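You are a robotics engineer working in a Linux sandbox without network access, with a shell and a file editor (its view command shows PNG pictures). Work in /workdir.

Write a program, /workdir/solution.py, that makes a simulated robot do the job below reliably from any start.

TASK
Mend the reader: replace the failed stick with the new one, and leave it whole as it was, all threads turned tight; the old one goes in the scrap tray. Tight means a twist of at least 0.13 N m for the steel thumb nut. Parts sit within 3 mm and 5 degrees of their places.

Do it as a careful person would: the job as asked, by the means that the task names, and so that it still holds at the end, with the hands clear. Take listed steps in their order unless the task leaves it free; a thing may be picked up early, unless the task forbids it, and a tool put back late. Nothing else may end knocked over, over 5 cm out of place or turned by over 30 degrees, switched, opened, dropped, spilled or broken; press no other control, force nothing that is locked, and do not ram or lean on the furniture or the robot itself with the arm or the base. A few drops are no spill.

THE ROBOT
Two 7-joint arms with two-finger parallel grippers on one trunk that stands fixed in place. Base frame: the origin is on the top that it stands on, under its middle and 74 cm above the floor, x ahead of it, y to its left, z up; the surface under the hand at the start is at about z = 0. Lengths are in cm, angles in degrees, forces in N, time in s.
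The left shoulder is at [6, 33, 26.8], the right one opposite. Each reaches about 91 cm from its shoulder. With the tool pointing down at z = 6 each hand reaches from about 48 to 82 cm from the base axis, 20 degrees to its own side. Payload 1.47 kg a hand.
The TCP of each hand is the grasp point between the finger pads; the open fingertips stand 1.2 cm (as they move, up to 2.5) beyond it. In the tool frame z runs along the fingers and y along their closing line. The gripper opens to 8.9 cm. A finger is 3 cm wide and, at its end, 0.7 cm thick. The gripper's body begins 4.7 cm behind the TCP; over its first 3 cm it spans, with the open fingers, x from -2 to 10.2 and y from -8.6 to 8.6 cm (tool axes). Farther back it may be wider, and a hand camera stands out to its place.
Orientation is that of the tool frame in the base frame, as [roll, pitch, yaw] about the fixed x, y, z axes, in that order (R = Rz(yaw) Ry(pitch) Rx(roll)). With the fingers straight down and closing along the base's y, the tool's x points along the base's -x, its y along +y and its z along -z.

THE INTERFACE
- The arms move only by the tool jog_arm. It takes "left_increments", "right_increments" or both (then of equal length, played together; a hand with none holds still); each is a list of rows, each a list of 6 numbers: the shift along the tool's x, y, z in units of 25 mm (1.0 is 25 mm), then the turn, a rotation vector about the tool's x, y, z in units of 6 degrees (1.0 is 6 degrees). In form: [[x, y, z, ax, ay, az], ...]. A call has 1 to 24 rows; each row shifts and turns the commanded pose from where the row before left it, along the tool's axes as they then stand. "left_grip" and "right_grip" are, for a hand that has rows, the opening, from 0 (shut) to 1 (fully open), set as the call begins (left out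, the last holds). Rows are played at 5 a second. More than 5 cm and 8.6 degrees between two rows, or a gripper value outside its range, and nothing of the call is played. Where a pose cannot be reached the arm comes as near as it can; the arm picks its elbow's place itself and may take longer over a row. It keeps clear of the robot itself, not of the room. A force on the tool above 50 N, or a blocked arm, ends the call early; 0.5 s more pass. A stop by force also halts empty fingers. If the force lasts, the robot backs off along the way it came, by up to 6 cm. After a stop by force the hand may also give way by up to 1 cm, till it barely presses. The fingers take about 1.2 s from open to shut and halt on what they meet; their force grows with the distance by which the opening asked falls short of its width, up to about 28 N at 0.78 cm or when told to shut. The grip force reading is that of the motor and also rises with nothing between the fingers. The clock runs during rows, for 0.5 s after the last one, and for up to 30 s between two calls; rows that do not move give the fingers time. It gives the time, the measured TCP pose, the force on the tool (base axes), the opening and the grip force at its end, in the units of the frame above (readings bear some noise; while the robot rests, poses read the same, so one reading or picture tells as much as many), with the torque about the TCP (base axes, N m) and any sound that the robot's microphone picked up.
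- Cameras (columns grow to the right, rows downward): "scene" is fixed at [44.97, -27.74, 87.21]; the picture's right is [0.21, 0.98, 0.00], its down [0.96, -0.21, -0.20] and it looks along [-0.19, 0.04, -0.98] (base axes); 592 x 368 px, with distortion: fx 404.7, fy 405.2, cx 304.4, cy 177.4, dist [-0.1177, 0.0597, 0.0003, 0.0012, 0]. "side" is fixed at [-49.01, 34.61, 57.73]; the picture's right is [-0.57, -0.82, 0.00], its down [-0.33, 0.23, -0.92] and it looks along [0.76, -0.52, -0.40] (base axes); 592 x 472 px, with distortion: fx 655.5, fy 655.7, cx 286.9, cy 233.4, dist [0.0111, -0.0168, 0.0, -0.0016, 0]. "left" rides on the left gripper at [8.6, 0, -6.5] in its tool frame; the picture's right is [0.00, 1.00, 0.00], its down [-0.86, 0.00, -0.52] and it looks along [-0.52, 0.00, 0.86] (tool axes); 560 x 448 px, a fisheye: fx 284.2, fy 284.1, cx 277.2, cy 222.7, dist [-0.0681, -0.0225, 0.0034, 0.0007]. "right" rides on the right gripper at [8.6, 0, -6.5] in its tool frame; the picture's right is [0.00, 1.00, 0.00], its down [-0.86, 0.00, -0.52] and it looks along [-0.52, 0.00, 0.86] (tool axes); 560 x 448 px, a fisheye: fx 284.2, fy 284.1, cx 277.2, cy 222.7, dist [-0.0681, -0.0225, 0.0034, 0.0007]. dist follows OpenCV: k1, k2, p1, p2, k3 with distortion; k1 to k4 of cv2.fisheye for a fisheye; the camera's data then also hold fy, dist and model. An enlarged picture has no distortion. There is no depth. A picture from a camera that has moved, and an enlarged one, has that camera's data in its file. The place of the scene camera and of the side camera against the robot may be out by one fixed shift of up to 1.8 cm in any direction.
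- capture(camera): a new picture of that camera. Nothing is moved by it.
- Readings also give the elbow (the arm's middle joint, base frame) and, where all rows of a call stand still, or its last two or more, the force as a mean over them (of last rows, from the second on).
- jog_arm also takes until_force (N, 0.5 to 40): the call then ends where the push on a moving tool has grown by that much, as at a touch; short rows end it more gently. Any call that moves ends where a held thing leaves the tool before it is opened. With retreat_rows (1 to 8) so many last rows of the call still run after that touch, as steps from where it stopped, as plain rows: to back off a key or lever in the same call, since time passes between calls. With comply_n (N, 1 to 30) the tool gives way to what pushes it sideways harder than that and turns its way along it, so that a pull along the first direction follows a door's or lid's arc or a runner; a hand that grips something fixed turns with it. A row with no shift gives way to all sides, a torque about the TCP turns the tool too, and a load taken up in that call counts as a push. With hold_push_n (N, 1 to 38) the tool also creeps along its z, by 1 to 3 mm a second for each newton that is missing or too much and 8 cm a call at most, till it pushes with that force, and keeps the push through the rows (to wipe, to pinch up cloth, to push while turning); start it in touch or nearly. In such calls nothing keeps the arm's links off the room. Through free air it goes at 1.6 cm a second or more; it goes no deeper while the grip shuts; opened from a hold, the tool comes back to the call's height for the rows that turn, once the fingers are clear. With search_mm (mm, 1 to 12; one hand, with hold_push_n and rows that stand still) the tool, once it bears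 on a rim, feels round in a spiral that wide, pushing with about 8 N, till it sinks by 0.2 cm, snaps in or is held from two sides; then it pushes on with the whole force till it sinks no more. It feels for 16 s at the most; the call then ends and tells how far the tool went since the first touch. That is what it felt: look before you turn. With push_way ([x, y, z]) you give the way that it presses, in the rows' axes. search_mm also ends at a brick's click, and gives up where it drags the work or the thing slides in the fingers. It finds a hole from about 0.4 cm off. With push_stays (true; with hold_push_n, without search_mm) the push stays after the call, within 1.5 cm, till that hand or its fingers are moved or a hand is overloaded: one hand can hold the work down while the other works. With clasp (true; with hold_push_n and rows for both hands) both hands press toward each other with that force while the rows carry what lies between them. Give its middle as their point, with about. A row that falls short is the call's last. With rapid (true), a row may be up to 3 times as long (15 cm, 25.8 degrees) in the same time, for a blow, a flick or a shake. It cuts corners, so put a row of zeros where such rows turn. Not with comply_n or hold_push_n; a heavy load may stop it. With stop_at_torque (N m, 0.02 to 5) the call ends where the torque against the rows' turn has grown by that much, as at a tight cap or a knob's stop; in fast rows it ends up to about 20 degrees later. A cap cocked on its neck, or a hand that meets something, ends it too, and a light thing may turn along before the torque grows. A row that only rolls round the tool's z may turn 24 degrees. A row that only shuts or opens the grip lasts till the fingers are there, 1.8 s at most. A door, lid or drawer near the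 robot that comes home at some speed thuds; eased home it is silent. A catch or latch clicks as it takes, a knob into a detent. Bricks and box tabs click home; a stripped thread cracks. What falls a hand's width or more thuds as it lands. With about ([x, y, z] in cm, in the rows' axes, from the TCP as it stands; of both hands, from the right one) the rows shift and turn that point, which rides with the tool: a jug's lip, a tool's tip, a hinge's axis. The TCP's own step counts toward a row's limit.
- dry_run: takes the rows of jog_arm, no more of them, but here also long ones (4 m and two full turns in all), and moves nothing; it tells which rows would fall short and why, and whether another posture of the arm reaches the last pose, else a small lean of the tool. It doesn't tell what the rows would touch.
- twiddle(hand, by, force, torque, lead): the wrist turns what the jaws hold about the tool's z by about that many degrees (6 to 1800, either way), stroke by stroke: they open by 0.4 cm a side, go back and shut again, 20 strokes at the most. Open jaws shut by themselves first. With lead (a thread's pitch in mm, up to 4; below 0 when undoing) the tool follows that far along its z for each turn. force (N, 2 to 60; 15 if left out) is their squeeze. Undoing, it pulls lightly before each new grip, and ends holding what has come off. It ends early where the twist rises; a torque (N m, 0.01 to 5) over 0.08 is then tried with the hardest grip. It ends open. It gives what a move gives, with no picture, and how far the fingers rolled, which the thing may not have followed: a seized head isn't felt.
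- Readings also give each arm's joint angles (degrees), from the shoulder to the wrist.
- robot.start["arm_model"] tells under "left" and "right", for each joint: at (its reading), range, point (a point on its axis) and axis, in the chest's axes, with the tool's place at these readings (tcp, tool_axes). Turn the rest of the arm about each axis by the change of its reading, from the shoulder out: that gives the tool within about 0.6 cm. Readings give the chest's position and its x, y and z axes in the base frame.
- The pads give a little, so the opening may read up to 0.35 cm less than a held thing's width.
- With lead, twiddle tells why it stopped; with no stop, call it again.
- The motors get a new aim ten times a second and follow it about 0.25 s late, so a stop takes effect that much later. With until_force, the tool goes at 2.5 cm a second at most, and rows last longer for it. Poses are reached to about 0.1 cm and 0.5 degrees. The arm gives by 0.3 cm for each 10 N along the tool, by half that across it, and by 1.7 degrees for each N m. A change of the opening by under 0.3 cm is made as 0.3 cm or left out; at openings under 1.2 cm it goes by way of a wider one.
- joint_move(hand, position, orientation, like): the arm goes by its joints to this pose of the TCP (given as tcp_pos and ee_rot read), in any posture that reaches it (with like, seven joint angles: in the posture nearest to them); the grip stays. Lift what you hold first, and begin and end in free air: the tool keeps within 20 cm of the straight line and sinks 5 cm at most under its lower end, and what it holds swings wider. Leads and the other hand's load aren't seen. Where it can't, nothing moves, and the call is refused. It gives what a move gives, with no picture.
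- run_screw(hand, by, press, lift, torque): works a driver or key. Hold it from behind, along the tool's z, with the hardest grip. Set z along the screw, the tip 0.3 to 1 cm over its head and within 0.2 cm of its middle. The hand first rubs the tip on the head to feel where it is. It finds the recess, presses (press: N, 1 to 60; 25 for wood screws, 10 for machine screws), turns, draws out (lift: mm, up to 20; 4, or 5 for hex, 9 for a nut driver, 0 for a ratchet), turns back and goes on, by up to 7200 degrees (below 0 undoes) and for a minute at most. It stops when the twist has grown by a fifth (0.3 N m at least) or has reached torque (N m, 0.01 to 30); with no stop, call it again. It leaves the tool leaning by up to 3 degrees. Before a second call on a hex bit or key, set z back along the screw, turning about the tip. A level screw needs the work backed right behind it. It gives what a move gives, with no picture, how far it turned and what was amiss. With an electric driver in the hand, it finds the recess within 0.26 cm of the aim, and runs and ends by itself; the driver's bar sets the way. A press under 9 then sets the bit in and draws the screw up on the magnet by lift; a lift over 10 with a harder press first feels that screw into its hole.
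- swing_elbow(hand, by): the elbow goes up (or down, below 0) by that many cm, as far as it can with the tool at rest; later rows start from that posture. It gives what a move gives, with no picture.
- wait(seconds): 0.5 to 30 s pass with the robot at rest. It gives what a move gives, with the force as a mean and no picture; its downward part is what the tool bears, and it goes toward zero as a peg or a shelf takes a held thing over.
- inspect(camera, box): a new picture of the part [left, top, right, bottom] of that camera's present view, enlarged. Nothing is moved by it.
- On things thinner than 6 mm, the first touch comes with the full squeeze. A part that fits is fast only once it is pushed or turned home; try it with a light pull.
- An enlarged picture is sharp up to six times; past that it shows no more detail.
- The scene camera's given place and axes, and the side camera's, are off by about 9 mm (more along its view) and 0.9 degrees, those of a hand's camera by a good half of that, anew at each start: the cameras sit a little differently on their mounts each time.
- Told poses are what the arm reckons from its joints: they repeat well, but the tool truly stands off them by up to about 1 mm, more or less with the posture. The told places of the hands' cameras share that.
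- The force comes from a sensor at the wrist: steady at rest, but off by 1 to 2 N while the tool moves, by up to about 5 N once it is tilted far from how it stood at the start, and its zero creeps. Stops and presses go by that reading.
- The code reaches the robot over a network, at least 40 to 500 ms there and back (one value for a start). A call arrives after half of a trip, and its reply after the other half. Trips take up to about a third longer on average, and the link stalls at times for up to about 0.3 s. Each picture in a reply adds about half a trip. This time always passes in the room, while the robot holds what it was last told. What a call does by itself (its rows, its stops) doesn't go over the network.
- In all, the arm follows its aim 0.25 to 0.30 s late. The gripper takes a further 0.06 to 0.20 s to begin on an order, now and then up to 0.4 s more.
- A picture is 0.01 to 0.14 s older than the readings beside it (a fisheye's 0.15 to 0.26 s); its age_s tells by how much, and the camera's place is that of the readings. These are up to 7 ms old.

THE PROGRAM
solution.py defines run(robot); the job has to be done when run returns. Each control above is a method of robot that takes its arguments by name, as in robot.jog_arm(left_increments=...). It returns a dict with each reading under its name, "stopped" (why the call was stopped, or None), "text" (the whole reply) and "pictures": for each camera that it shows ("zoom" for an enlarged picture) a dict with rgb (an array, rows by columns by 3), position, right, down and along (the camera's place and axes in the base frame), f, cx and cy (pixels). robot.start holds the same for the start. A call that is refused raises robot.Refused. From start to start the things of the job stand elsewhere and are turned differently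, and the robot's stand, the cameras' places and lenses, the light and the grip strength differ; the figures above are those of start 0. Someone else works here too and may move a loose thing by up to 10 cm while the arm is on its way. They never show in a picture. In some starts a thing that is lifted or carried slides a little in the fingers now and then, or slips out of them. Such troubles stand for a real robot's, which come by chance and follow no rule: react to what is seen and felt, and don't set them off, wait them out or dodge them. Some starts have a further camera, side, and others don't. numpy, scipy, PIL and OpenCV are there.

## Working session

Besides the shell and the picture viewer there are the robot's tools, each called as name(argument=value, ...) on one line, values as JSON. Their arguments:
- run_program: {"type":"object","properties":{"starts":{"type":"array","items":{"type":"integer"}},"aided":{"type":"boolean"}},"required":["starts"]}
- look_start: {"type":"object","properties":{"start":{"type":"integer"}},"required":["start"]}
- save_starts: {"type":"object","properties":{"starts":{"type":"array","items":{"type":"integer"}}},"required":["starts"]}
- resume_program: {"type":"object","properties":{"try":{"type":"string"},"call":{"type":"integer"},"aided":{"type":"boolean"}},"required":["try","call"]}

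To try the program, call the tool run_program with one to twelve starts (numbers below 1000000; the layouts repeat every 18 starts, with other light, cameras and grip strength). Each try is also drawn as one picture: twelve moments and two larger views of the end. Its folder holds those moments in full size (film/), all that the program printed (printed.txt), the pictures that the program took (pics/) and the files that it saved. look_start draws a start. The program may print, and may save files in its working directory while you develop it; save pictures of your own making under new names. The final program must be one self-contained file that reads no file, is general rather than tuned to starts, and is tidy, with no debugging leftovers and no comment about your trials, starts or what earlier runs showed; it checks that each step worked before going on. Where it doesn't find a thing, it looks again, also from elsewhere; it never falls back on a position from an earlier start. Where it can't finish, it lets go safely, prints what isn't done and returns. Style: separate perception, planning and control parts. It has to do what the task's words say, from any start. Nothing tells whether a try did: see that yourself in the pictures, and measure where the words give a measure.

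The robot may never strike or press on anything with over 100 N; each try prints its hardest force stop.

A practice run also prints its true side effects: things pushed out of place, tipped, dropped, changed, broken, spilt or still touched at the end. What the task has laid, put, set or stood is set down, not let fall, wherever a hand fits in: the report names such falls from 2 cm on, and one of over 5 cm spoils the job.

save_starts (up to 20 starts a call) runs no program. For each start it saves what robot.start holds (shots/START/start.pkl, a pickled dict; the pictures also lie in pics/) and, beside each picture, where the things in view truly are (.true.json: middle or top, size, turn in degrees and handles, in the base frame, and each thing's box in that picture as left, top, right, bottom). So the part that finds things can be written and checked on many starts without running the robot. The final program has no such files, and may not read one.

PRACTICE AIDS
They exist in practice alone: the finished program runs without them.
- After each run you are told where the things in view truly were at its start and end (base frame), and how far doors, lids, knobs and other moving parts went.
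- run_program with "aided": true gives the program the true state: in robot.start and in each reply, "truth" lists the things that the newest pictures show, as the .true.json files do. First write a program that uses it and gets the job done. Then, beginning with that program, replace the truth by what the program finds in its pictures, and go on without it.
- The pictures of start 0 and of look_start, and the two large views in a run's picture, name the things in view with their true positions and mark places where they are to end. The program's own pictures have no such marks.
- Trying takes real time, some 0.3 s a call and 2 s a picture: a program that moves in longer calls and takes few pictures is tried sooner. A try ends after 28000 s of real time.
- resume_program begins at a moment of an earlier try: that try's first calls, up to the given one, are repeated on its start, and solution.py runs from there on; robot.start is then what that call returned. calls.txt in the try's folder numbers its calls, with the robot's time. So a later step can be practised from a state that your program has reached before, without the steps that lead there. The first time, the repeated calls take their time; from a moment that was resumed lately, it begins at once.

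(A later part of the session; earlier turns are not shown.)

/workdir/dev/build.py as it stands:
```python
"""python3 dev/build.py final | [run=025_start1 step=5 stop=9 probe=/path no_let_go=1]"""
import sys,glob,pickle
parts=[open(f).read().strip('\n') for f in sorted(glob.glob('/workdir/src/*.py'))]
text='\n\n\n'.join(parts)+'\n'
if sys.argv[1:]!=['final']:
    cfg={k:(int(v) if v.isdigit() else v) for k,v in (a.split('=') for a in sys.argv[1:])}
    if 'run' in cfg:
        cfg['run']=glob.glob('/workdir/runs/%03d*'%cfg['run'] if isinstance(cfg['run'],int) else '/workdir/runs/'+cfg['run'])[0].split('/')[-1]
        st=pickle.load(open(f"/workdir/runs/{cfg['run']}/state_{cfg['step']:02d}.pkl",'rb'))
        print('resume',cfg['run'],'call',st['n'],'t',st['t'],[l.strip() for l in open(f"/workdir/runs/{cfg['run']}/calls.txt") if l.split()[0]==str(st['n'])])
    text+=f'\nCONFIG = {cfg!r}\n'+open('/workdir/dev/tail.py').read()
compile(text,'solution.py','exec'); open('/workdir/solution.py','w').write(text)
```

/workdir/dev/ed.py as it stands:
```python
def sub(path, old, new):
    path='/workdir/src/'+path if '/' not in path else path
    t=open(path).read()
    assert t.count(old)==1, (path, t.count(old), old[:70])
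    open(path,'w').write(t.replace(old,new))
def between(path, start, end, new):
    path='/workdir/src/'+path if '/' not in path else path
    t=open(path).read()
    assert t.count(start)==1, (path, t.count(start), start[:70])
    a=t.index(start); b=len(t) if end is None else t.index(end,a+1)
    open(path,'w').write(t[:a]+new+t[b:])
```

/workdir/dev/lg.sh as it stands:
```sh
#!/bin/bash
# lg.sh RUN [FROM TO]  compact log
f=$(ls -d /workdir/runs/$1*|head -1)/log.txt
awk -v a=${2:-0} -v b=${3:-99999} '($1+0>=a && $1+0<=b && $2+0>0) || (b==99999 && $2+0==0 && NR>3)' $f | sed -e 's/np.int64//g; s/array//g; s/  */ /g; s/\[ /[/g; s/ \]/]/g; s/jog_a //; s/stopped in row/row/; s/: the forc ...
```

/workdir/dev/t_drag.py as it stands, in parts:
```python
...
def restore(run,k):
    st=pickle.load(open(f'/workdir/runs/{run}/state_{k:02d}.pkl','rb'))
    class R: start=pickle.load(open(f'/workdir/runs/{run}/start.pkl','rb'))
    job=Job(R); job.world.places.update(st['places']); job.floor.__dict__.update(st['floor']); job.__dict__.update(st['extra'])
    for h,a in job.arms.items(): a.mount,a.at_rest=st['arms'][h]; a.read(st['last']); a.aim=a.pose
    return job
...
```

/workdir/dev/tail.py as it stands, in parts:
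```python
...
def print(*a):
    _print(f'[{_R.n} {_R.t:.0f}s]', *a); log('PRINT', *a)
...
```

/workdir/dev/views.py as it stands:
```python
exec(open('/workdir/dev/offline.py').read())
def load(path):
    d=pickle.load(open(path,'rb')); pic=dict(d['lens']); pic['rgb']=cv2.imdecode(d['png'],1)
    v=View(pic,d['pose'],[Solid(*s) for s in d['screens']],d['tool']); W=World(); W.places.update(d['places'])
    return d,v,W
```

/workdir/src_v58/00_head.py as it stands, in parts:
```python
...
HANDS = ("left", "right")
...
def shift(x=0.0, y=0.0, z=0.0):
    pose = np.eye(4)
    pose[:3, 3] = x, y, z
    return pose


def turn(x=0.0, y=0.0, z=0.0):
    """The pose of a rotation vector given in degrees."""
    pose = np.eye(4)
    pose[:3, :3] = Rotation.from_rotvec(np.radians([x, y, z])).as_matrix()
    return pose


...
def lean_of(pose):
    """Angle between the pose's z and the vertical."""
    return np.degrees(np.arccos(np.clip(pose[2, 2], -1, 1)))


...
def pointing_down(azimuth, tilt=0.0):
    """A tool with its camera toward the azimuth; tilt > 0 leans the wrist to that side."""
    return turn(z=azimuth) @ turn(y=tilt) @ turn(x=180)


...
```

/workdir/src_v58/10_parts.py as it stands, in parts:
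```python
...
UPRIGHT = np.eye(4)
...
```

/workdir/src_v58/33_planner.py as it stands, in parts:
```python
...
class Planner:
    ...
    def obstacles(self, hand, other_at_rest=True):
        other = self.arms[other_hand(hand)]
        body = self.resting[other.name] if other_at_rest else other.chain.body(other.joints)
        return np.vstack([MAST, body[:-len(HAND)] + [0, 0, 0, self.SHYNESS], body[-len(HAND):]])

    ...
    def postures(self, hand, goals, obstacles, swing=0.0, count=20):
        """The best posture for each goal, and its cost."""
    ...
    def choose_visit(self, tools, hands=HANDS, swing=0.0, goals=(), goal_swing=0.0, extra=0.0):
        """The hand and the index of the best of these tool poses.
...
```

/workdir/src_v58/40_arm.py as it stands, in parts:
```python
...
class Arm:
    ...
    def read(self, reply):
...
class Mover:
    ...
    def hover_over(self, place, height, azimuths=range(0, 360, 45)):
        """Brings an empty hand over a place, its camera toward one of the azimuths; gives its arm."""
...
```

```bash
cd /workdir && sed -n '/^class Mover/,$p' src/40_arm.py; cat src/33_planner.py
```

```text
class Mover:
    """Brings the hands from place to place."""

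    def __init__(self, robot):
        self.world, self.floor = World(), Floor()
        self.arms = {}
        self.arms.update({hand: Arm(robot, hand, self.world, self.arms) for hand in HANDS})
        self.planner = Planner(self.arms, self.world, self.floor)

    def travel(self, arm, goal, then=None, swing=0.0):
        """Goes over all things to the goal, in a posture from which `then` can follow; true if it got there."""
        then = goal if then is None else then
        arm.at_rest = False
        for attempt in range(3):
            path, cost = self.planner.route(arm.name, goal, then, swing)
            station, posture, least = self.planner.approach(arm.name, then, swing)
            awkward = cost > least + self.planner.JUMP * (2 if arm.load else 1)
            if attempt or awkward or self.planner.misfolded(arm.name, arm.joints):
                self.regroup(arm, station, posture)
                path, _ = self.planner.route(arm.name, goal, then, swing)
            if self.follow(arm, path):
                return True
            if arm.bumped:
                break
        arm.dead_ends.append(then)
        return False

    @staticmethod
    def follow(arm, path):
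        arm.bumped = not arm.is_at(path[-1], 0.15, 0.6) and bool(arm.glide(path, 2.2 if arm.load else 3.5))
        if arm.bumped:
            arm.dead_ends.append(arm.pose)
        return not arm.bumped and arm.is_at(path[-1])

    def climb(self, arm):
        """Goes up over all things, whichever way is easiest; tells whether it got there."""
        for _ in range(4):
            station = self.planner.station(arm.name, arm.pose)
            goals = [station, lifted(arm.pose, station[2, 3])] + [station @ turn(z=roll) for roll in (-45, 45, -90, 90)]
            routes = [self.planner.route(arm.name, goal, goal) for goal in goals]
            path, _ = routes[np.argmin([cost + 0.4 * k for k, (_, cost) in enumerate(routes)])]
            if self.follow(arm, path) or arm.is_aloft:
                return True
            arm.dead_ends.append(path[-1])
        return False

    def regroup(self, arm, station, posture):
        """Goes up, and by the joints to a posture high over the table."""
        if self.climb(arm) and not arm.jump(station, posture):
            arm.jump(*self.planner.approach(arm.name, arm.pose)[:2])
            if not arm.jump(station, posture):
                self.follow(arm, self.planner.route(arm.name, station, station)[0])
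                arm.jump(station, posture)

    def rest(self, arm):
        if not arm.at_rest and not self.travel(arm, self.planner.rest_pose(arm.name)):
            raise Failure(f"the {arm.name} arm finds no way back")
        arm.at_rest = True

    def clear_view(self):
        for arm in self.arms.values():
            self.rest(arm)

    def use(self, hand):
        """Gets the other arm out of the way."""
        self.rest(self.arms[other_hand(hand)])
        return self.arms[hand]

    def hover_over(self, place, height, azimuths=range(0, 360, 45)):
        """Brings an empty hand over a place, its camera toward one of the azimuths; gives its arm."""
        tools = [shift(*place[:2], height) @ pointing_down(azimuth) for azimuth in azimuths]
        for _ in range(3):
            hand, index = self.planner.choose_visit(tools, [hand for hand in HANDS if not self.arms[hand].load])
            if self.travel(self.use(hand), self.planner.cleared(hand, tools[index])):
                return self.arms[hand]
        raise Unreachable("no hand finds a way there")


def sweeps(shoulder, starts, goals, count):
    """Paths from starts to goals that arc about the shoulder: (2, n, count, 4, 4).

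    The first set spins the tool the shorter way against the arm, the second the other way.
    """
    def polar(poses):
        x, y = (poses[:, :2, 3] - shoulder[:2]).T
        return np.c_[np.hypot(x, y), np.degrees(np.arctan2(y, x)), poses[:, 2, 3]]

    def heading(poses):
        return np.degrees(np.arctan2(poses[:, 1, 0], poses[:, 0, 0]))

    def about_z(angles):
        return Rotation.from_rotvec(np.outer(np.radians(angles), [0, 0, 1]))

    first, change = polar(starts), polar(goals) - polar(starts)
    short = wrap(heading(goals) - heading(starts) - change[:, 1])
    begin, end = Rotation.from_matrix(starts[:, :3, :3]), Rotation.from_matrix(goals[:, :3, :3])
    lean = ((about_z(change[:, 1] + short) * begin).inv() * end).as_rotvec()
    paths = np.tile(np.eye(4), (2, len(starts), count, 1, 1))
    for k, share in enumerate(np.linspace(0, 1, count)):
        radius, bearing, z = (first + share * change).T
        paths[:, :, k, :3, 3] = np.c_[shoulder[0] + radius * np.cos(np.radians(bearing)),
                                      shoulder[1] + radius * np.sin(np.radians(bearing)), z]
        for way, spin in enumerate((short, short - np.where(short > 0, 360, -360))):
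            rotation = about_z(share * (change[:, 1] + spin)) * begin * Rotation.from_rotvec(share * lean)
            paths[way, :, k, :3, :3] = rotation.as_matrix()
    return paths


def lifted(poses, height):
    """The poses, raised to this height where they are lower."""
    poses = np.array(poses)
    poses[..., 2, 3] = np.maximum(poses[..., 2, 3], height)
    return poses


def folds(joints):
    """Which way the wrist is folded in each posture: 1 the usual way, -1 flipped."""
    return np.where((joints[..., 5] < 0) & (np.abs(joints[..., 4]) > 90), -1, 1)


def hand_gap(first, first_opening, second, second_opening):
    """The least distance between two hands, near enough."""
    def one_way(pose, opening, other, other_opening):
        points = carry(inverse(other) @ pose, hand_points(opening))
        return min(Solid.box(*box).distance(points).min() for box in hand_boxes(other_opening))

    return min(one_way(first, first_opening, second, second_opening),
               one_way(second, second_opening, first, first_opening))


class Planner:
    """Chooses hands, postures and paths.  A cost under 2 is easy, one over 10 is not to be tried."""

    JUMP, IMPOSSIBLE = 3.0, 25.0    # the costs of a move by joints, and beyond which nothing is tried
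    SAFE_HEIGHT = 34.0              # over everything on the table
    STRAY_HEIGHT = 2.4              # of a loose thing that may have been moved unseen
    SHYNESS = 2.0                   # the robot keeps an arm so far from the other one

    def __init__(self, arms, world, floor):
        self.arms, self.world, self.floor = arms, world, floor
        self.random = np.random.default_rng(0)
        self.ground = self.wide_ground = None
        self.fold = 0
        self.refresh()
        self.resting = {hand: arms[hand].chain.body(self.postures(hand, [self.rest_pose(hand)], MAST)[0][0])
                        for hand in HANDS}

    def refresh(self):
        terrain = self.floor.terrain(self.world)
        self.ground, self.wide_ground = self.floor.grid.grown(terrain, 0.8), self.floor.grid.grown(terrain, 4)

    @contextlib.contextmanager
    def folded(self, fold):
        """Plans for a wrist that is folded this way; 0 leaves it free."""
        self.fold = fold
        try:
            yield
        finally:
            self.fold = 0

    def fold_for(self, hand):
        """The fold that the wrist must have, if any.  With a load in the hand it can't flip."""
        arm = self.arms[hand]
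        return folds(arm.joints) if arm.load else self.fold

    def misfolded(self, hand, joints):
        return folds(joints) * self.fold_for(hand) < 0

    def rest_pose(self, hand):
        """Behind the shoulder, and so far out that the elbow leans away from the table."""
        chain = self.arms[hand].chain
        return shift(*chain.shoulder[:2], self.SAFE_HEIGHT) @ turn(z=-150 * chain.side) @ shift(52) @ pointing_down(0)

    def obstacles(self, hand, other_at_rest=True):
        other = self.arms[other_hand(hand)]
        body = self.resting[other.name] if other_at_rest else other.chain.body(other.joints)
        return np.vstack([MAST, body[:-len(HAND)] + [0, 0, 0, self.SHYNESS], body[-len(HAND):]])

    def load_spheres(self, hand, tools):
        """Spheres along what the hand carries, for each tool pose."""
        middles = [carry(self.world.offset(name), (share * SHAPES[name].radius, 0, 1))
                   for name in self.world.riders(hand) for share in (-0.8, -0.4, 0.4, 0.8)]
        middles = np.einsum("nij,pj->npi", tools[:, :3, :3], np.reshape(middles, (-1, 3))) + tools[:, None, :3, 3]
        return np.insert(middles, 3, 2.2, 2)

    def cost(self, hand, joints, obstacles, swing=0.0):
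        """How awkward each posture is; swing is the roll that the wrist must have to spare."""
        chain, grid = self.arms[hand].chain, self.floor.grid
        tools, points, axes = chain.forward(joints)
        room = np.minimum(joints - chain.low, chain.high - joints)
        room[:, 6] -= swing
        rates = chain.jacobian(tools, points, axes)
        agility = np.sqrt(np.abs(np.linalg.eigvalsh(rates @ rates.transpose(0, 2, 1))[:, 0]))
        spheres = chain.spheres(tools, points, axes)
        trunk, moving = np.split(spheres, [len(COLUMN + UPPER_ARM)], 1)
        limb = moving[:, :-len(HAND)]
        body = np.einsum("nij,pj->npi", tools[:, :3, :3], HAND_BODY) + tools[:, None, :3, 3]
        over_ground = np.minimum((limb[..., 2] - limb[..., 3] - grid.read(self.wide_ground, limb)).min(1),
                                 (body[..., 2] - grid.read(self.ground, body)).min(1))
        dead_ends = sum(ramp(np.linalg.norm((tools - pose)[:, :3] * [5, 0, 10, 1], axis=(1, 2)), 5, 0)
                        for pose in self.arms[hand].dead_ends)
        spheres = np.concatenate([spheres, self.load_spheres(hand, tools)], 1)
        gap = np.minimum(gaps(spheres[:, len(COLUMN):], obstacles),
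                         gaps(spheres[:, len(COLUMN + UPPER_ARM + FOREARM):], trunk) - 1)
        flipping = 5 * ramp(np.abs(joints[:, 4]), 70, 120) + 4 * ramp(joints[:, 5], 18, -6)
        return (2 * tightness(room, 20, 3).sum(1) + 10 * tightness(room, 4, 0).sum(1) + 10 * dead_ends
                + 2 * tightness(agility, 0.25, 0.08) + 2 * tightness(joints[:, 3], 72, 45)
                + 4 * tightness(gap, 4, 0) + 20 * ramp(gap, -0.5, -2.5)
                + 3 * tightness(over_ground, 2, -1)
                + 0.4 * (joints[:, 2] / 90) ** 2 + 6 * ramp(np.abs(joints[:, 2]), 90, 130)
                + (flipping / 2 if self.fold_for(hand) < 0 else flipping))

    def postures(self, hand, goals, obstacles, swing=0.0, count=20):
        """The best posture for each goal, and its cost."""
        chain, goals = self.arms[hand].chain, np.array(goals)
        seeds = chain.seeds(goals, count, self.random).reshape(-1, 7)
        joints, misses = chain.solve(seeds, np.repeat(goals, count, 0), 14, free=True)
        unfit = ramp(misses, 0.2, 1) + self.misfolded(hand, joints)
        costs = (self.cost(hand, joints, obstacles, swing) + 100 * unfit).reshape(-1, count)
        best = costs.argmin(1)
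        return joints.reshape(-1, count, 7)[np.arange(len(goals)), best], costs.min(1)

    def ease_of(self, tools):
        """The cost of each tool pose for the hand that reaches it better."""
        self.refresh()
        return np.min([self.postures(hand, tools, self.obstacles(hand))[1] for hand in HANDS], 0)

    def follow(self, hand, joints, paths, obstacles, swing=0.0):
        """The cost of following each path (n, count, 4, 4) from each posture, and the postures at the end."""
        chain, worst = self.arms[hand].chain, np.zeros(len(joints))
        begin = self.cost(hand, joints, obstacles)
        for k in range(paths.shape[1]):
            joints, misses = chain.solve(joints, paths[:, k], 3)
            on_the_way = 0.6 * (self.cost(hand, joints, obstacles) - begin) + 100 * ramp(misses, 0.5, 1.5)
            worst = np.maximum(worst, on_the_way)
        return np.maximum(worst, self.cost(hand, joints, obstacles, swing)), joints

    def onward(self, hand, joints, starts, goals, swing=0.0):
        """The cost of going on from each start, in that posture, to its goal, over the low things."""
        paths = sweeps(self.arms[hand].chain.shoulder, lifted(starts, 10), lifted(goals, 10), 10)
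        paths = np.concatenate([paths, np.broadcast_to(goals[:, None], (2, len(goals), 1, 4, 4))], 2)
        costs, _ = self.follow(hand, np.tile(joints, (2, 1)), np.concatenate(paths), self.obstacles(hand), swing)
        return costs.reshape(2, -1).min(0)

    def choose_visit(self, tools, hands=HANDS, swing=0.0, goals=(), goal_swing=0.0, extra=0.0):
        """The hand and the index of the best of these tool poses.

        goals: for each tool pose, the tool poses one of which has to be reached next, with their costs.
        The way there is worked out only for those that promise best, a steep goal counting as hard.
        """
        self.refresh()
        tools, choices = np.array(tools), []
        foreseen = [np.min(costs + 5 * ramp(poses[:, 2, 2], -0.75, -0.35)) for poses, costs in goals] or 0.0
        for hand in hands:
            arm = self.arms[hand]
            joints, costs = self.postures(hand, tools, self.obstacles(hand), swing)
            costs = costs + extra + 0.6 * ramp(np.abs(joints - arm.joints).max(1), 30, 180)
            costs += 0.8 * (arm.at_rest and not self.arms[other_hand(hand)].at_rest)
            for rank, index in enumerate(np.argsort(costs + foreseen)[:18]):
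                if rank >= 6 and min(choices)[0] < self.IMPOSSIBLE:
                    break
                later = 0.0
                if goals and costs[index] < self.IMPOSSIBLE:
                    later = self.goal_costs(hand, joints[index], tools[index], *goals[index], goal_swing).min()
                choices.append((costs[index] + later, hand, index))
        cost, hand, index = min(choices)
        if cost > self.IMPOSSIBLE:
            raise Unreachable("no hand reaches there")
        return hand, index

    def choose_pick(self, tools, **needs):
        """Chooses like that for a hand that is to carry something on; also gives the fold that its wrist needs."""
        with contextlib.suppress(Unreachable), self.folded(1):
            return *self.choose_visit(tools, **needs), 1
        with self.folded(-1):
            return *self.choose_visit(tools, **needs), -1

    def goal_costs(self, hand, joints, start, goals, extra, swing):
        count = len(goals)
        costs = self.onward(hand, np.tile(joints, (count, 1)), np.tile(start, (count, 1, 1)), goals, swing)
        if (costs + extra).min() > np.min(extra) + 2 * self.JUMP:
            costs = np.minimum(costs, self.postures(hand, goals, self.obstacles(hand), swing)[1] + 2 * self.JUMP)
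        return costs + extra

    def choose_goal(self, hand, goals, extra=0.0, swing=0.0):
        """The index of the tool pose that this hand goes on to best."""
        self.refresh()
        arm = self.arms[hand]
        costs = self.goal_costs(hand, arm.joints, arm.pose, np.array(goals), extra, swing)
        if costs.min() > self.IMPOSSIBLE:
            raise Unreachable(f"the {hand} hand doesn't reach there")
        return costs.argmin()

    def choose_pair(self, holds, works):
        """The holding hand and the indices of the best pair among two lists of (pose, opening, cost)."""
        self.refresh()
        postures = {}
        for hand in HANDS:
            chain, fixed = self.arms[hand].chain, self.obstacles(hand)[:len(MAST) + len(COLUMN) + 1]
            for role, options in (("hold", holds), ("work", works)):
                joints, costs = self.postures(hand, [option[0] for option in options], fixed)
                postures[hand, role] = chain.spheres(*chain.forward(joints)), costs + [o[2] for o in options]
        ranked = []
        for hand in HANDS:
            (first, first_costs), (second, second_costs) = postures[hand, "hold"], postures[other_hand(hand), "work"]
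            limb = -len(HAND)
            room = np.minimum(gaps(first[:, None, :limb], second[None]), gaps(first[:, None], second[None, :, :limb]))
            costs = first_costs[:, None] + second_costs[None] + 4 * tightness(room - self.SHYNESS, 3, -1)
            ranked += [(cost, hand, *pair) for pair, cost in np.ndenumerate(costs)]
        best = (self.IMPOSSIBLE,)
        for cost, hand, hold, work in sorted(ranked):
            if cost >= best[0]:
                break
            gap = hand_gap(*holds[hold][:2], *works[work][:2])
            best = min(best, (cost + 6 * tightness(gap, 1.8, 0.7), hand, hold, work))
        if len(best) == 1:
            raise Failure("the hands can't work there together")
        return best[1:]

    def calibration_poses(self, hand, reader):
        """Five tool poses over the reader, spread in roll and place, that the hand reaches with ease."""
        self.refresh()
        outward = place_of(reader)[:2] - self.arms[hand].chain.shoulder[:2]
        reach = np.linalg.norm(outward)
        middle = place_of(reader)[:2] + outward / reach * np.clip(np.clip(reach, 34, 60) - reach, -8, 8)
        pattern = [shift(y=y) @ pointing_down(roll) for roll, y in ((-60, 0), (-10, 6), (0, 0), (10, -6), (60, 0))]
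        bearing = np.degrees(np.arctan2(outward[1], outward[0]))
        sets = np.array([[flat(*middle, 14, bearing + azimuth) @ pose for pose in pattern] for azimuth in (0, -45, 45)])
        costs = self.postures(hand, np.concatenate(sets), self.obstacles(hand))[1].reshape(len(sets), -1)
        return sets[(costs.max(1) + [0, 0.5, 0.5]).argmin()]

    def clear_height(self, hand, path):
        """The tool height at which the hand and its load pass over all things along the path."""
        points = [hand_points(self.arms[hand].opening)]
        for name in self.world.riders(hand):
            points.append(carry(self.world.offset(name), np.vstack([SHAPES[name].points, SHAPES[name].corners()])))
        points = np.einsum("nij,pj->npi", path[:, :3, :3], np.vstack(points))
        ground = np.maximum(self.floor.grid.read(self.ground, points + path[:, None, :3, 3]), self.STRAY_HEIGHT)
        return (ground - points[..., 2]).max() + 1.0

    def cleared(self, hand, pose):
        """A tool pose, raised as far as the things under it need."""
        return lifted(pose, self.clear_height(hand, pose[None]))

    def station(self, hand, pose):
        """An upright tool pose high over this one, at an easy distance from the shoulder."""
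        shoulder = self.arms[hand].chain.shoulder[:2]
        outward = pose[:2, 3] - shoulder
        place = shoulder + unit(outward) * np.clip(np.linalg.norm(outward), 30, 48)
        return shift(*place, self.SAFE_HEIGHT) @ pointing_down(yaw_of(pose))

    def approach(self, hand, goal, swing=0.0):
        """The station over a goal, the posture there that leads to the goal's best, and the cost of that."""
        obstacles, station = self.obstacles(hand, other_at_rest=False), self.station(hand, goal)
        posture, cost = self.postures(hand, [goal], obstacles, swing, count=60)
        way_up = sweeps(self.arms[hand].chain.shoulder, goal[None], station[None], 16)[0]
        return station, self.follow(hand, posture, way_up, obstacles)[1][0], cost[0]

    def route(self, hand, goal, then, swing=0.0):
        """The best path to the goal after which the pose `then` can follow, and its cost."""
        self.refresh()
        arm, shoulder = self.arms[hand], self.arms[hand].chain.shoulder
        arcs = []
        for way, direct in enumerate(sweeps(shoulder, arm.pose[None], goal[None], 50)[:, 0]):
            least = self.clear_height(hand, direct)
            arcs += [sweeps(shoulder, lifted([arm.pose], height), lifted([goal], height), 37)[way, 0]
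                     for height in (least, least + 10, self.SAFE_HEIGHT + 8)]
        paths = np.array([[*arc[::2], (arc[-1] + goal) / 2, goal, then] for arc in arcs])
        costs, _ = self.follow(hand, np.tile(arm.joints, (len(paths), 1)), paths,
                               self.obstacles(hand, other_at_rest=False), swing)
        costs += np.tile([0, 0.7, 1.4], 2) + np.repeat([0, 0.5], 3)
        arc = arcs[costs.argmin()]
        length, angle = np.sum([apart(*pair) for pair in zip(arc, arc[1:])], 0)
        rows = max(length / 3.2, angle / 7)
        arc = arc[::next((skip for skip in (36, 18, 12, 9, 6, 4, 3, 2) if 36 / skip >= rows), 1)]
        return [arc[0], *arc, arc[-1], goal], costs.min() + 8 * ramp(length, 60, 100)
```

```bash
cd /workdir && python3 - <<'E'
exec(open('/workdir/dev/ed.py').read())
sub('40_arm.py', '''        """Brings an empty hand over a place, its camera toward one of the azimuths; gives its arm."""
        tools = [shift(*place[:2], height) @ pointing_down(azimuth) for azimuth in azimuths]
        for _ in range(3):
            hand, index = self.planner.choose_visit(tools, [hand for hand in HANDS if not self.arms[hand].load])
''', '''        """Brings an empty hand over a place, upright if that is easy, its camera toward one of the azimuths.

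        Gives its arm.
        """
        leans = [UPRIGHT] + [turn(z=side) @ turn(y=20) @ turn(z=-side) for side in range(0, 360, 60)]
        tools = [shift(*place[:2]) @ lean @ shift(z=height) @ pointing_down(azimuth)
                 for lean in leans for azimuth in azimuths]
        extra = 5 * (np.arange(len(tools)) >= len(azimuths))
        for _ in range(3):
            empty = [hand for hand in HANDS if not self.arms[hand].load]
            hand, index = self.planner.choose_visit(tools, empty, extra=extra)
''')
E
grep -n "^UPRIGHT\|^def shift\|^def turn" -A1 src/*.py | head; cat dev/t_drag.py | head -30; ls runs/062_start225/state_* runs/062_start234/state_*
```

```text
src/00_head.py:40:def shift(x=0.0, y=0.0, z=0.0):
src/00_head.py-41-    pose = np.eye(4)
--
src/00_head.py:46:def turn(x=0.0, y=0.0, z=0.0):
src/00_head.py-47-    """The pose of a rotation vector given in degrees."""
--
src/10_parts.py:243:UPRIGHT = np.eye(4)
src/10_parts.py-244-RESTS = {**dict.fromkeys(SHAPES, [UPRIGHT]),        # the ways in which a part may lie after a fall
exec(open('/workdir/dev/views.py').read())
for f in sorted(glob.glob('/workdir/src/[45]*.py')): exec(compile(open(f).read(),f,'exec'))
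def restore(run,k):
    st=pickle.load(open(f'/workdir/runs/{run}/state_{k:02d}.pkl','rb'))
    class R: start=pickle.load(open(f'/workdir/runs/{run}/start.pkl','rb'))
    job=Job(R); job.world.places.update(st['places']); job.floor.__dict__.update(st['floor']); job.__dict__.update(st['extra'])
    for h,a in job.arms.items(): a.mount,a.at_rest=st['arms'][h]; a.read(st['last']); a.aim=a.pose
    return job
if __name__=='__main__':
    for run,k,name,pose in (('037_start36',12,'new stick',None),('037_start63',9,'plug',flat(18.7,-8.65,0,52)@aslant('plug',90))):
        job=restore(run,k)
        if pose is not None: job.world.put(name,pose); job.fallen[name]=[]
        def fake(arm,goal,then=None,swing=0): 
            print(arm.name,place_of(then),'lean',180-lean_of(then),job.planner.postures(arm.name,[then],job.planner.obstacles(arm.name))); raise SystemExit
        job.travel=fake; job.use=lambda h:job.arms[h]
        for a in job.arms.values(): a.grip=lambda o:None
        s,c=job.parking.drags(name); print([(tuple(place_of(x)[:2].round(0).tolist()),round(float(y),1)) for x,y in zip(s,c)])
        t=time.time()
        try: job.drag(name)
        except SystemExit: print(time.time()-t)
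runs/062_start225/state_00.pkl
runs/062_start225/state_01.pkl
runs/062_start225/state_02.pkl
runs/062_start225/state_03.pkl
runs/062_start225/state_04.pkl
runs/062_start225/state_05.pkl
runs/062_start225/state_06.pkl
runs/062_start225/state_07.pkl
runs/062_start225/state_08.pkl
runs/062_start225/state_09.pkl
runs/062_start225/state_10.pkl
runs/062_start225/state_11.pkl
runs/062_start225/state_12.pkl
runs/062_start225/state_13.pkl
runs/062_start225/state_14.pkl
runs/062_start225/state_15.pkl
runs/062_start225/state_16.pkl
runs/062_start225/state_17.pkl
runs/062_start225/state_18.pkl
runs/062_start225/state_19.pkl
runs/062_start234/state_00.pkl
runs/062_start234/state_01.pkl
runs/062_start234/state_02.pkl
runs/062_start234/state_03.pkl
runs/062_start234/state_04.pkl
runs/062_start234/state_05.pkl
runs/062_start234/state_06.pkl
runs/062_start234/state_07.pkl
runs/062_start234/state_08.pkl
runs/062_start234/state_09.pkl
runs/062_start234/state_10.pkl
runs/062_start234/state_11.pkl
runs/062_start234/state_12.pkl
runs/062_start234/state_13.pkl
runs/062_start234/state_14.pkl
runs/062_start234/state_15.pkl
runs/062_start234/state_16.pkl
runs/062_start234/state_17.pkl
runs/062_start234/state_18.pkl
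runs/062_start234/state_19.pkl
```

```bash
cd /workdir && dev/lg.sh 062_start225 804 826 | grep -v "ROUTE\|APPROACH" | cut -c1-210; echo; dev/lg.sh 062_start234 491 520 | grep -v "ROUTE\|APPROACH" | cut -c1-210
```

```text
 804 1848.8 FAIL in find_fallen the new stick is nowhere to be seen
 804 1848.8 PRINT Trouble: the new stick is nowhere to be seen; beginning the step again.
 805 1874.3 r 2 [-0.01 0 -0.03 0.07 0.14 0] -> [34.79, -40.76, 16.04] [-179.9, -0.2, -90.0] F [-1.3, -0.5, 1.3] T [0.08, -0.2, 0.0] w 0.0 
 805 1874.3 ===== 10 lay the new stick in
 805 1874.3 CHOOSE_VISIT ('left', (5))
 806 1878.0 r 11 [0.08 -0.19 -17.96 -0.1 -0.2 0] -> [34.92, -40.82, 34.01] [-179.9, -0.2, -90.0] F [-1.1, -0.8, 1.3] T [0.12, -0.17, 0.0] w 0.0 q [51 -53 -39 127 -31 98 111] 
 807 1882.6 joint r 1 [0 0 0 0 0 0] -> [-35.57, -56.96, 34.05] [180.0, 0.2, -150.2] F [-1.0, -0.8, 1.3] T [0.12, -0.17, 0.0] w 0.0 q [-138 0 -12 98 0 82 0] 
 808 1884.8 r 7 [4. -0.02 0 0 0.06 -0.06] -> [-39.04, -59.02, 33.96] [180.0, 0.2, -150.1] F [-1.2, -0.3, 1.2] T [0.04, -0.17, -0.01] w 0.0 
 808 1884.8 TRAVEL True
 809 1885.6 l 1 [0 0 0 0 0 0] grip=3.2 -> [-39.02, 58.99, 33.97] [-179.8, -0.1, 150.1] F [-1.0, -0.3, -0.4] T [0.04, -0.16, 0.0] w 3.2 
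 810 1888.3 l 7 [-3.99 -0.01 -0.02 -0.1 -0.05 -0.05] -> [-35.58, 57.0, 34.0] [180.0, 0.2, 150.2] F [-0.8, -0.5, -0.5] T [0.06, -0.15, 0.0] w 3.2 
 811 1888.3 REFUSED joint_move it found no way there; nothing moved
 812 1889.7 joint l 1 [0 0 0 0 0 0] -> [-35.58, 57.0, 34.0] [180.0, 0.2, 150.2] F [-1.2, -0.5, -0.4] T [0.05, -0.2, 0.0] w 3.2 q [-128 0 -23 98 0 82 0] 
 813 1889.7 REFUSED joint_move it found no way there; nothing moved
 814 1895.3 l 24 [-25.71 52.26 0.07 0.06 -0.08 20.82] -> [15.92, 79.97, 34.01] [-180.0, 0.3, 129.4] F [-1.0, -0.2, -0.3] T [0.01, -0.18, 0.0] w 3.2 q [-84 0 5 98 0 82 51] 
 815 1900.8 l 24 [-62.09 11.4 0.11 0.04 0.07 22.71] -> [53.88, 32.65, 34.11] [-180.0, -0.1, 106.7] F [-1.0, -0.3, -0.4] T [0.03, -0.17, 0.0] w 3.2 q [-37 0 38 98 0 82 107] 
 816 1906.2 l 24 [-44.39 -44.88 0.04 0.02 0.07 22.71] -> [15.06, -14.04, 34.03] [179.7, -0.2, 83.7] F [-0.9, -0.5, -0.5] T [0.06, -0.15, 0.0] w 3.2 q [8 0 71 98 -1 82 163] 
 817 1907.8 l 5 [-1.37 -5.3 0 0 0.01 1.89] -> [9.71, -14.73, 34.03] [179.9, -0.1, 82.0] F [-0.9, -0.1, -0.3] T [0.0, -0.16, 0.0] w 3.2 q [12 0 74 98 0 82 168] 
 818 1910.3 joint l 1 [0 0 0 0 0 0] -> [9.92, -14.79, 33.94] [179.9, -0.1, 82.0] F [-0.9, -0.2, -0.3] T [0.01, -0.15, 0.0] w 3.2 q [15 1 71 98 -1 82 168] 
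 819 1913.8 l 14 [-4.66 1.69 27.11 0.02 -14.03 -0.03] -> [10.54, -22.56, 7.46] [179.7, 14.2, 81.9] F [-1.1, -0.6, -0.2] T [0.05, -0.18, 0.03] w 3.2 q [61 24 24 121 -14 24 176] 
 819 1913.8 TRAVEL True cpu 1.1
 820 1913.8 RATE new stick left 1.00 [10.38 -23.07 0] yaw -96.7 moved [-0.05 -0.14 0 0 0 1.27] 
 820 1913.8 LOCATE True
 821 1916.4 l 6 [0.56 -0.14 2.02 -0.23 0.06 -1.28] force=6 -> [10.47, -22.51, 5.32] [-180.0, 13.8, 83.3] F [-1.2, -0.3, -0.1] T [0.02, -0.2, 0.04] w 3.2 
 822 1918.7 l 7 [0.59 -0.01 2.31 0 -0.06 -0.01] force=5 -> [10.45, -22.52, 2.99] [-180.0, 13.8, 83.3] F [-0.9, -0.2, -0.3] T [0.0, -0.15, 0.03] w 3.2 
 822 1918.7 COME_DOWN True
 823 1920.1 l 1 [0 0 0 0 0 0] grip=1.2 -> [10.44, -22.52, 3.0] [-180.0, 13.8, 83.3] F [-0.8, -0.2, 0.0] T [0.01, -0.12, 0.02] w 2.18 
 823 1920.1 CLOSE_ON True
 824 1922.7 l 10 [-0.55 -0.01 -2.15 0 0.1 0.02] force=9 -> [10.43, -22.52, 5.23] [-180.0, 13.8, 83.3] F [-0.9, -0.4, -0.4] T [0.04, -0.16, 0.03] w 2.18 
 825 1928.3 l 24 [2.94 0.27 -5.14 21.93 -0.07 89.21] -> [14.22, -19.77, 9.48] [179.8, 13.7, -8.3] F [-1.0, -0.2, -0.8] T [0.01, -0.16, -0.01] w 2.18 q [57 26 22 107 4 53 66] 
 826 1933.7 l 24 [-0.74 -4.28 0.18 25.17 -0.12 101.93] -> [17.96, -16.39, 9.46] [-179.8, 14.0, -113.5] F [-1.2, -0.8, -0.8] T [0.1, -0.18, -0.03] w 2.18 q [51 29 34 104 -25 66 -18] 

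 491 962.0 REFIT old stick on tray True rating 1.00 moved [-0.01 0 0 -0.01 -0.54 -0.03] 
 491 962.0 CONFIRM True
 491 962.0 MOVE_PART True cpu 3.5
 491 962.0 ===== 10 lay the new stick in
 491 962.0 FAIL in choose_visit no hand reaches there
 491 962.0 FAIL in choose_visit no hand reaches there
 491 962.0 FAIL in move_part no hand reaches there
 491 962.0 PRINT Trouble: no hand reaches there; trying another way.
 491 962.0 FAIL in choose_visit no hand reaches there
 491 962.0 FAIL in choose_visit no hand reaches there
 491 962.0 FAIL in move_part no hand reaches there
 491 962.0 PRINT Trouble: no hand reaches there; trying another way.
 491 962.0 CHOOSE_VISIT ('right', (1))
 492 967.5 r 14 [3.76 -11.28 -16.47 0.08 -0.38 46.1] -> [21.09, -27.39, 24.03] [-179.9, 0.0, 45.1] F [0.4, 0.3, 0.0] T [0.0, 0.03, 0.01] w 3.19 q [20 -70 0 161 0 89 -25] 
 492 967.5 TRAVEL True
 493 967.5 CHOOSE_VISIT ('right', (34)) cpu 2.3
 494 972.1 r 1 [0 0 0 0 0 0] grip=2.5 -> [21.09, -27.39, 24.02] [-179.9, 0.0, 45.1] F [0.3, 0.3, 0.0] T [-0.01, 0.02, 0.01] w 2.52 
 495 977.6 r 23 [-4.15 1.52 16.59 29.93 -23.08 -85.89] -> [17.65, -32.17, 7.77] [-149.9, 0.0, 135.2] F [0.5, 0.2, 0.4] T [0.04, 0.02, 0.01] w 2.52 q [47 -37 -28 173 -26 74 -92] 
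 495 977.6 TRAVEL True
 496 977.6 RATE new stick right 0.99 [17.28 -32.53 0] yaw -86.6 moved [0 0.03 0 0 0 -0.07] 
 496 977.6 LOCATE True
 497 980.2 r 1 [0 0 0 0 0 0] grip=0.0 -> [17.66, -32.16, 7.77] [-149.9, 0.0, 135.1] F [0.5, 0.2, 0.3] T [0.04, 0.04, 0.01] w 0.0 
 498 982.8 r 9 [0 1.9 3.19 -0.05 0.04 0.06] force=6 -> [17.71, -32.07, 4.07] [-149.9, 0.0, 135.1] F [0.6, 0.2, 0.4] T [0.04, 0.05, 0.0] w 0.0 q [48 -26 -31 175 -27 61 -91] 
 499 986.0 r 15 [-0.01 0.65 1.14 -0.03 0.02 0.03] force=3 -> [17.74, -32.06, 3.16] [-149.8, 0.0, 135.2] F [0.3, 0.0, 0.4] T [0.04, 0.02, 0.0] w 0.0 STOP row 12 (right hand) touch
 500 990.5 r 19 [-1.84 5.84 -3.4 0 0 0] n=5 -> [23.77, -28.58, 3.12] [-149.8, 0.1, 135.1] F [0.0, -1.7, 5.5] T [-0.02, 0.08, 0.0] w 0.0 q [55 -7 -31 162 -17 54 -97] 
 501 992.3 r 5 [0 -2.26 -3.89 0 0 0] -> [23.69, -28.63, 7.57] [-149.9, 0.0, 135.2] F [0.5, 0.2, 0.2] T [0.03, 0.05, -0.01] w 0.0 q [53 -18 -29 161 -19 66 -95] 
 502 993.9 r 1 [0 0 0 0 0 0] grip=3.2 -> [23.7, -28.63, 7.57] [-149.9, 0.0, 135.1] F [0.6, 0.2, 0.2] T [0.03, 0.06, -0.01] w 3.19 
 503 995.7 r 5 [0.01 -2.75 -4.64 -0.05 0.04 0.04] -> [23.64, -28.67, 13.03] [-149.9, 0.0, 135.1] F [0.6, 0.2, 0.2] T [0.03, 0.06, -0.01] w 3.19 q [52 -28 -26 157 -19 79 -95] 
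 503 995.7 CHOOSE_VISIT ('right', (3))
 504 998.9 r 11 [-0.03 -1.38 -2.65 -30.1 0.03 0.1] -> [23.35, -29.06, 15.99] [179.9, -0.1, 135.1] F [0.5, 0.2, 0.0] T [0.02, 0.06, 0.01] w 3.19 
 504 998.9 TRAVEL True
 505 998.9 SEARCH_FALLEN new stick [23.34 -29.03] 8 []
 506 998.9 FALLEN new stick 1 1.00 [23.35 -29.19 -0.14] yaw -86.6 lean 0.8 
 506 998.9 FALLEN new stick 1 1.00 [23.34 -29.19 -0.14] yaw -86.6 lean 0.7 
 510 998.9 FALLEN new stick 1 1.00 [23.35 -29.2 -0.16] yaw -86.6 lean 0.6 
 511 998.9 CHOOSE_VISIT ('left', (2))
 512 1032.7 r 14 [-6.53 10.33 -18. 0.03 -0.03 -0.07] -> [35.23, -26.36, 33.98] [179.9, -0.1, 135.1] F [0.2, 0.1, 0.2] T [0.01, 0.01, 0.01] w 3.19 q [52 -41 -26 129 -17 88 -103] 
 513 1037.5 joint r 1 [0 0 0 0 0 0] -> [-35.62, -56.93, 34.04] [-180.0, 0.0, -150.2] F [0.3, 0.2, 0.4] T [0.01, 0.03, 0.02] w 3.19 q [-134 0 -16 98 0 82 0] 
 514 1039.8 r 7 [4. -0.04 0.01 0 0 -0.06] -> [-39.02, -59.02, 33.97] [-180.0, 0.0, -150.1] F [0.3, 0.1, 0.3] T [0.02, 0.03, 0.02] w 3.19 
 514 1039.8 TRAVEL True
 515 1042.7 l 7 [-3.98 0.02 -0.01 -0.03 0.03 0.24] -> [-35.54, 56.96, 33.94] [-179.9, 0.1, 149.8] F [-0.1, 0.2, -0.3] T [-0.03, -0.01, 0.02] w 0.0 
 516 1048.3 joint l 1 [0 0 0 0 0 0] -> [18.89, -13.27, 34.04] [179.8, 0.1, -95.1] F [0.0, 0.0, -0.2] T [0.01, 0.0, 0.01] w 0.0 q [63 0 12 98 0 82 -21] 
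 517 1052.0 l 14 [15.52 -5.87 21.99 0.06 0.03 -0.06] -> [23.39, -29.18, 11.99] [-179.9, 0.0, -95.0] F [-0.1, -0.1, -0.3] T [0.01, -0.01, 0.01] w 0.0 q [66 41 11 77 -8 63 -16] 
 517 1052.0 TRAVEL True
 518 1052.0 FALLEN new stick 2 0.86 [23.31 -29.16 -0.01] yaw -86.5 lean 0.7 
 518 1052.0 FALLEN new stick 2 0.14 [23.3 -29.18 0.29] yaw -86.5 lean 178.7 
 518 1052.0 FALLEN new stick 2 0.15 [23.3 -29.18 0.29] yaw -86.5 lean 178.9 
 518 1052.0 FIND_FALLEN new stick cpu 34.1
 518 1052.0 DRAG ('new stick',) cpu 38.2
 518 1052.0 CHOOSE_VISIT ('left', (0))
 519 1059.5 l 1 [0 0 0 0 0 0] grip=3.2 -> [23.38, -29.16, 11.97] [180.0, 0.0, -95.0] F [-0.1, -0.1, -0.2] T [0.01, 0.0, 0.01] w 3.19 
 520 1061.8 l 7 [-0.02 0.06 4.81 -0.02 0 -8.49] -> [23.35, -29.11, 7.14] [-180.0, 0.1, -86.3] F [-0.1, -0.2, -0.4] T [0.02, 0.0, 0.01] w 3.19 
 520 1061.8 TRAVEL True
```

```bash
cd /workdir && cat > dev/t_hover.py <<'E'
__name__='x'; exec(open('/workdir/dev/t_drag.py').read())
job=restore('062_start225',10)
class Done(Exception): pass
def fake(arm,goal,then=None,swing=0):
    raise Done(arm.name[0], round(180-lean_of(goal)), job.planner.postures(arm.name,[goal],job.planner.obstacles(arm.name),count=40)[1][0], goal[2,3])
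job.travel=fake; job.use=lambda h:job.arms[h]
def one(p,h,az):
    try: job.hover_over(np.array(p),h,az)
    except Done as d: return '%s%2d/%4.1f'%d.args[:3]
    except Unreachable: return '   --   '
for h,az in ((16,range(0,360,45)),(12,90+np.array([70,100,130])),(12,np.array([70,100,130]))):
    t=time.process_time(); print('height',h,list(az))
    print('   x\\y',*['%8d'%y for y in range(-43,8,10)])
    for x in (4,10,16,22,40): print('%6d'%x,*[one((x,y),h,az) for y in range(-43,8,10)])
    print('cpu each',(time.process_time()-t)/30)
E
python3 dev/t_hover.py
```

```text
height 16 [0, 45, 90, 135, 180, 225, 270, 315]
   x\y      -43      -33      -23      -13       -3        7
     4 r20/ 0.1    --    l20/ 0.0 l 0/ 0.0 l20/ 0.1 l 0/ 1.3
    10 r20/ 0.0 r20/ 4.1 l20/ 0.0 l 0/ 0.0 l 0/ 0.5 l 0/ 0.0
    16 r 0/ 2.2 l20/ 0.4 l 0/ 1.7 l 0/ 0.0 l 0/ 0.0 l 0/ 0.0
    22 r 0/ 0.3 r 0/ 1.1 l 0/ 0.0 l 0/ 0.0 l 0/ 0.0 l 0/ 0.0
    40 r 0/ 0.0 r 0/ 0.0 l 0/ 0.2 l20/ 0.0 l 0/ 0.0 l 0/ 0.0
cpu each 0.31380966593333337
height 12 [np.int64(160), np.int64(190), np.int64(220)]
   x\y      -43      -33      -23      -13       -3        7
     4 r20/ 0.2    --    l20/ 0.3 l 0/ 0.0 l20/ 2.5 l 0/ 2.7
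    10 r20/ 0.1 r20/21.6 l20/ 0.0 l 0/ 0.0 l 0/ 3.2 l 0/ 0.0
    16 r20/ 0.2 r20/ 0.8 l 0/ 2.9 l 0/ 0.0 l 0/ 0.0 l 0/ 0.0
    22 r 0/ 1.3 l20/ 0.0 l 0/ 0.0 l 0/ 0.0 l 0/ 0.0 l 0/ 0.0
    40 r 0/ 0.0 r 0/ 0.1 l20/ 0.0 l20/ 0.0 l20/ 0.3 l 0/ 0.0
cpu each 0.1331628552666667
height 12 [np.int64(70), np.int64(100), np.int64(130)]
   x\y      -43      -33      -23      -13       -3        7
     4 r20/ 0.2    --    l20/ 0.3 l 0/ 0.2 l20/ 3.0 l 0/ 1.4
    10 r20/ 0.1 r20/15.4 l20/ 0.0 l 0/ 0.0 l 0/ 3.2 l 0/ 0.1
    16 r20/ 0.2 l20/ 1.3 l 0/ 2.1 l 0/ 0.0 l 0/ 0.0 l 0/ 0.0
    22 r 0/ 1.0 l 0/ 1.3 l 0/ 0.0 l 0/ 0.0 l 0/ 0.0 l 0/ 0.0
    40 r 0/ 2.0 l20/ 0.9 l20/ 0.0 l20/ 0.0 l 0/ 0.0 l 0/ 0.0
cpu each 0.13225341063333332
```

```bash
cd /workdir && python3 dev/undefined.py && awk 'length>120' src/*.py; cp -r src src_v59 && python3 dev/build.py "drop=225:new stick:1:0.1,243:new stick:1:0.25,234:new stick:1:0.3,227:new stick:1:0.15,226:first nut:1:0.6,228:plug:1:0.5,229:plug:2:0.5,230:new stick:1:0.2,232:second nut:2:0.4,233:old stick:1:0.5,235:new stick:1:0.45,236:first nut:2:0.3" && grep -n "_CFG *=" solution.py | cut -c1-200
```

```text
undefined {}
attrs set()
unused []
long lines []
3135:    _CFG = CONFIG; _LOG = open('log.txt', 'w'); _R = Proxy(robot); _STATE = None
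```

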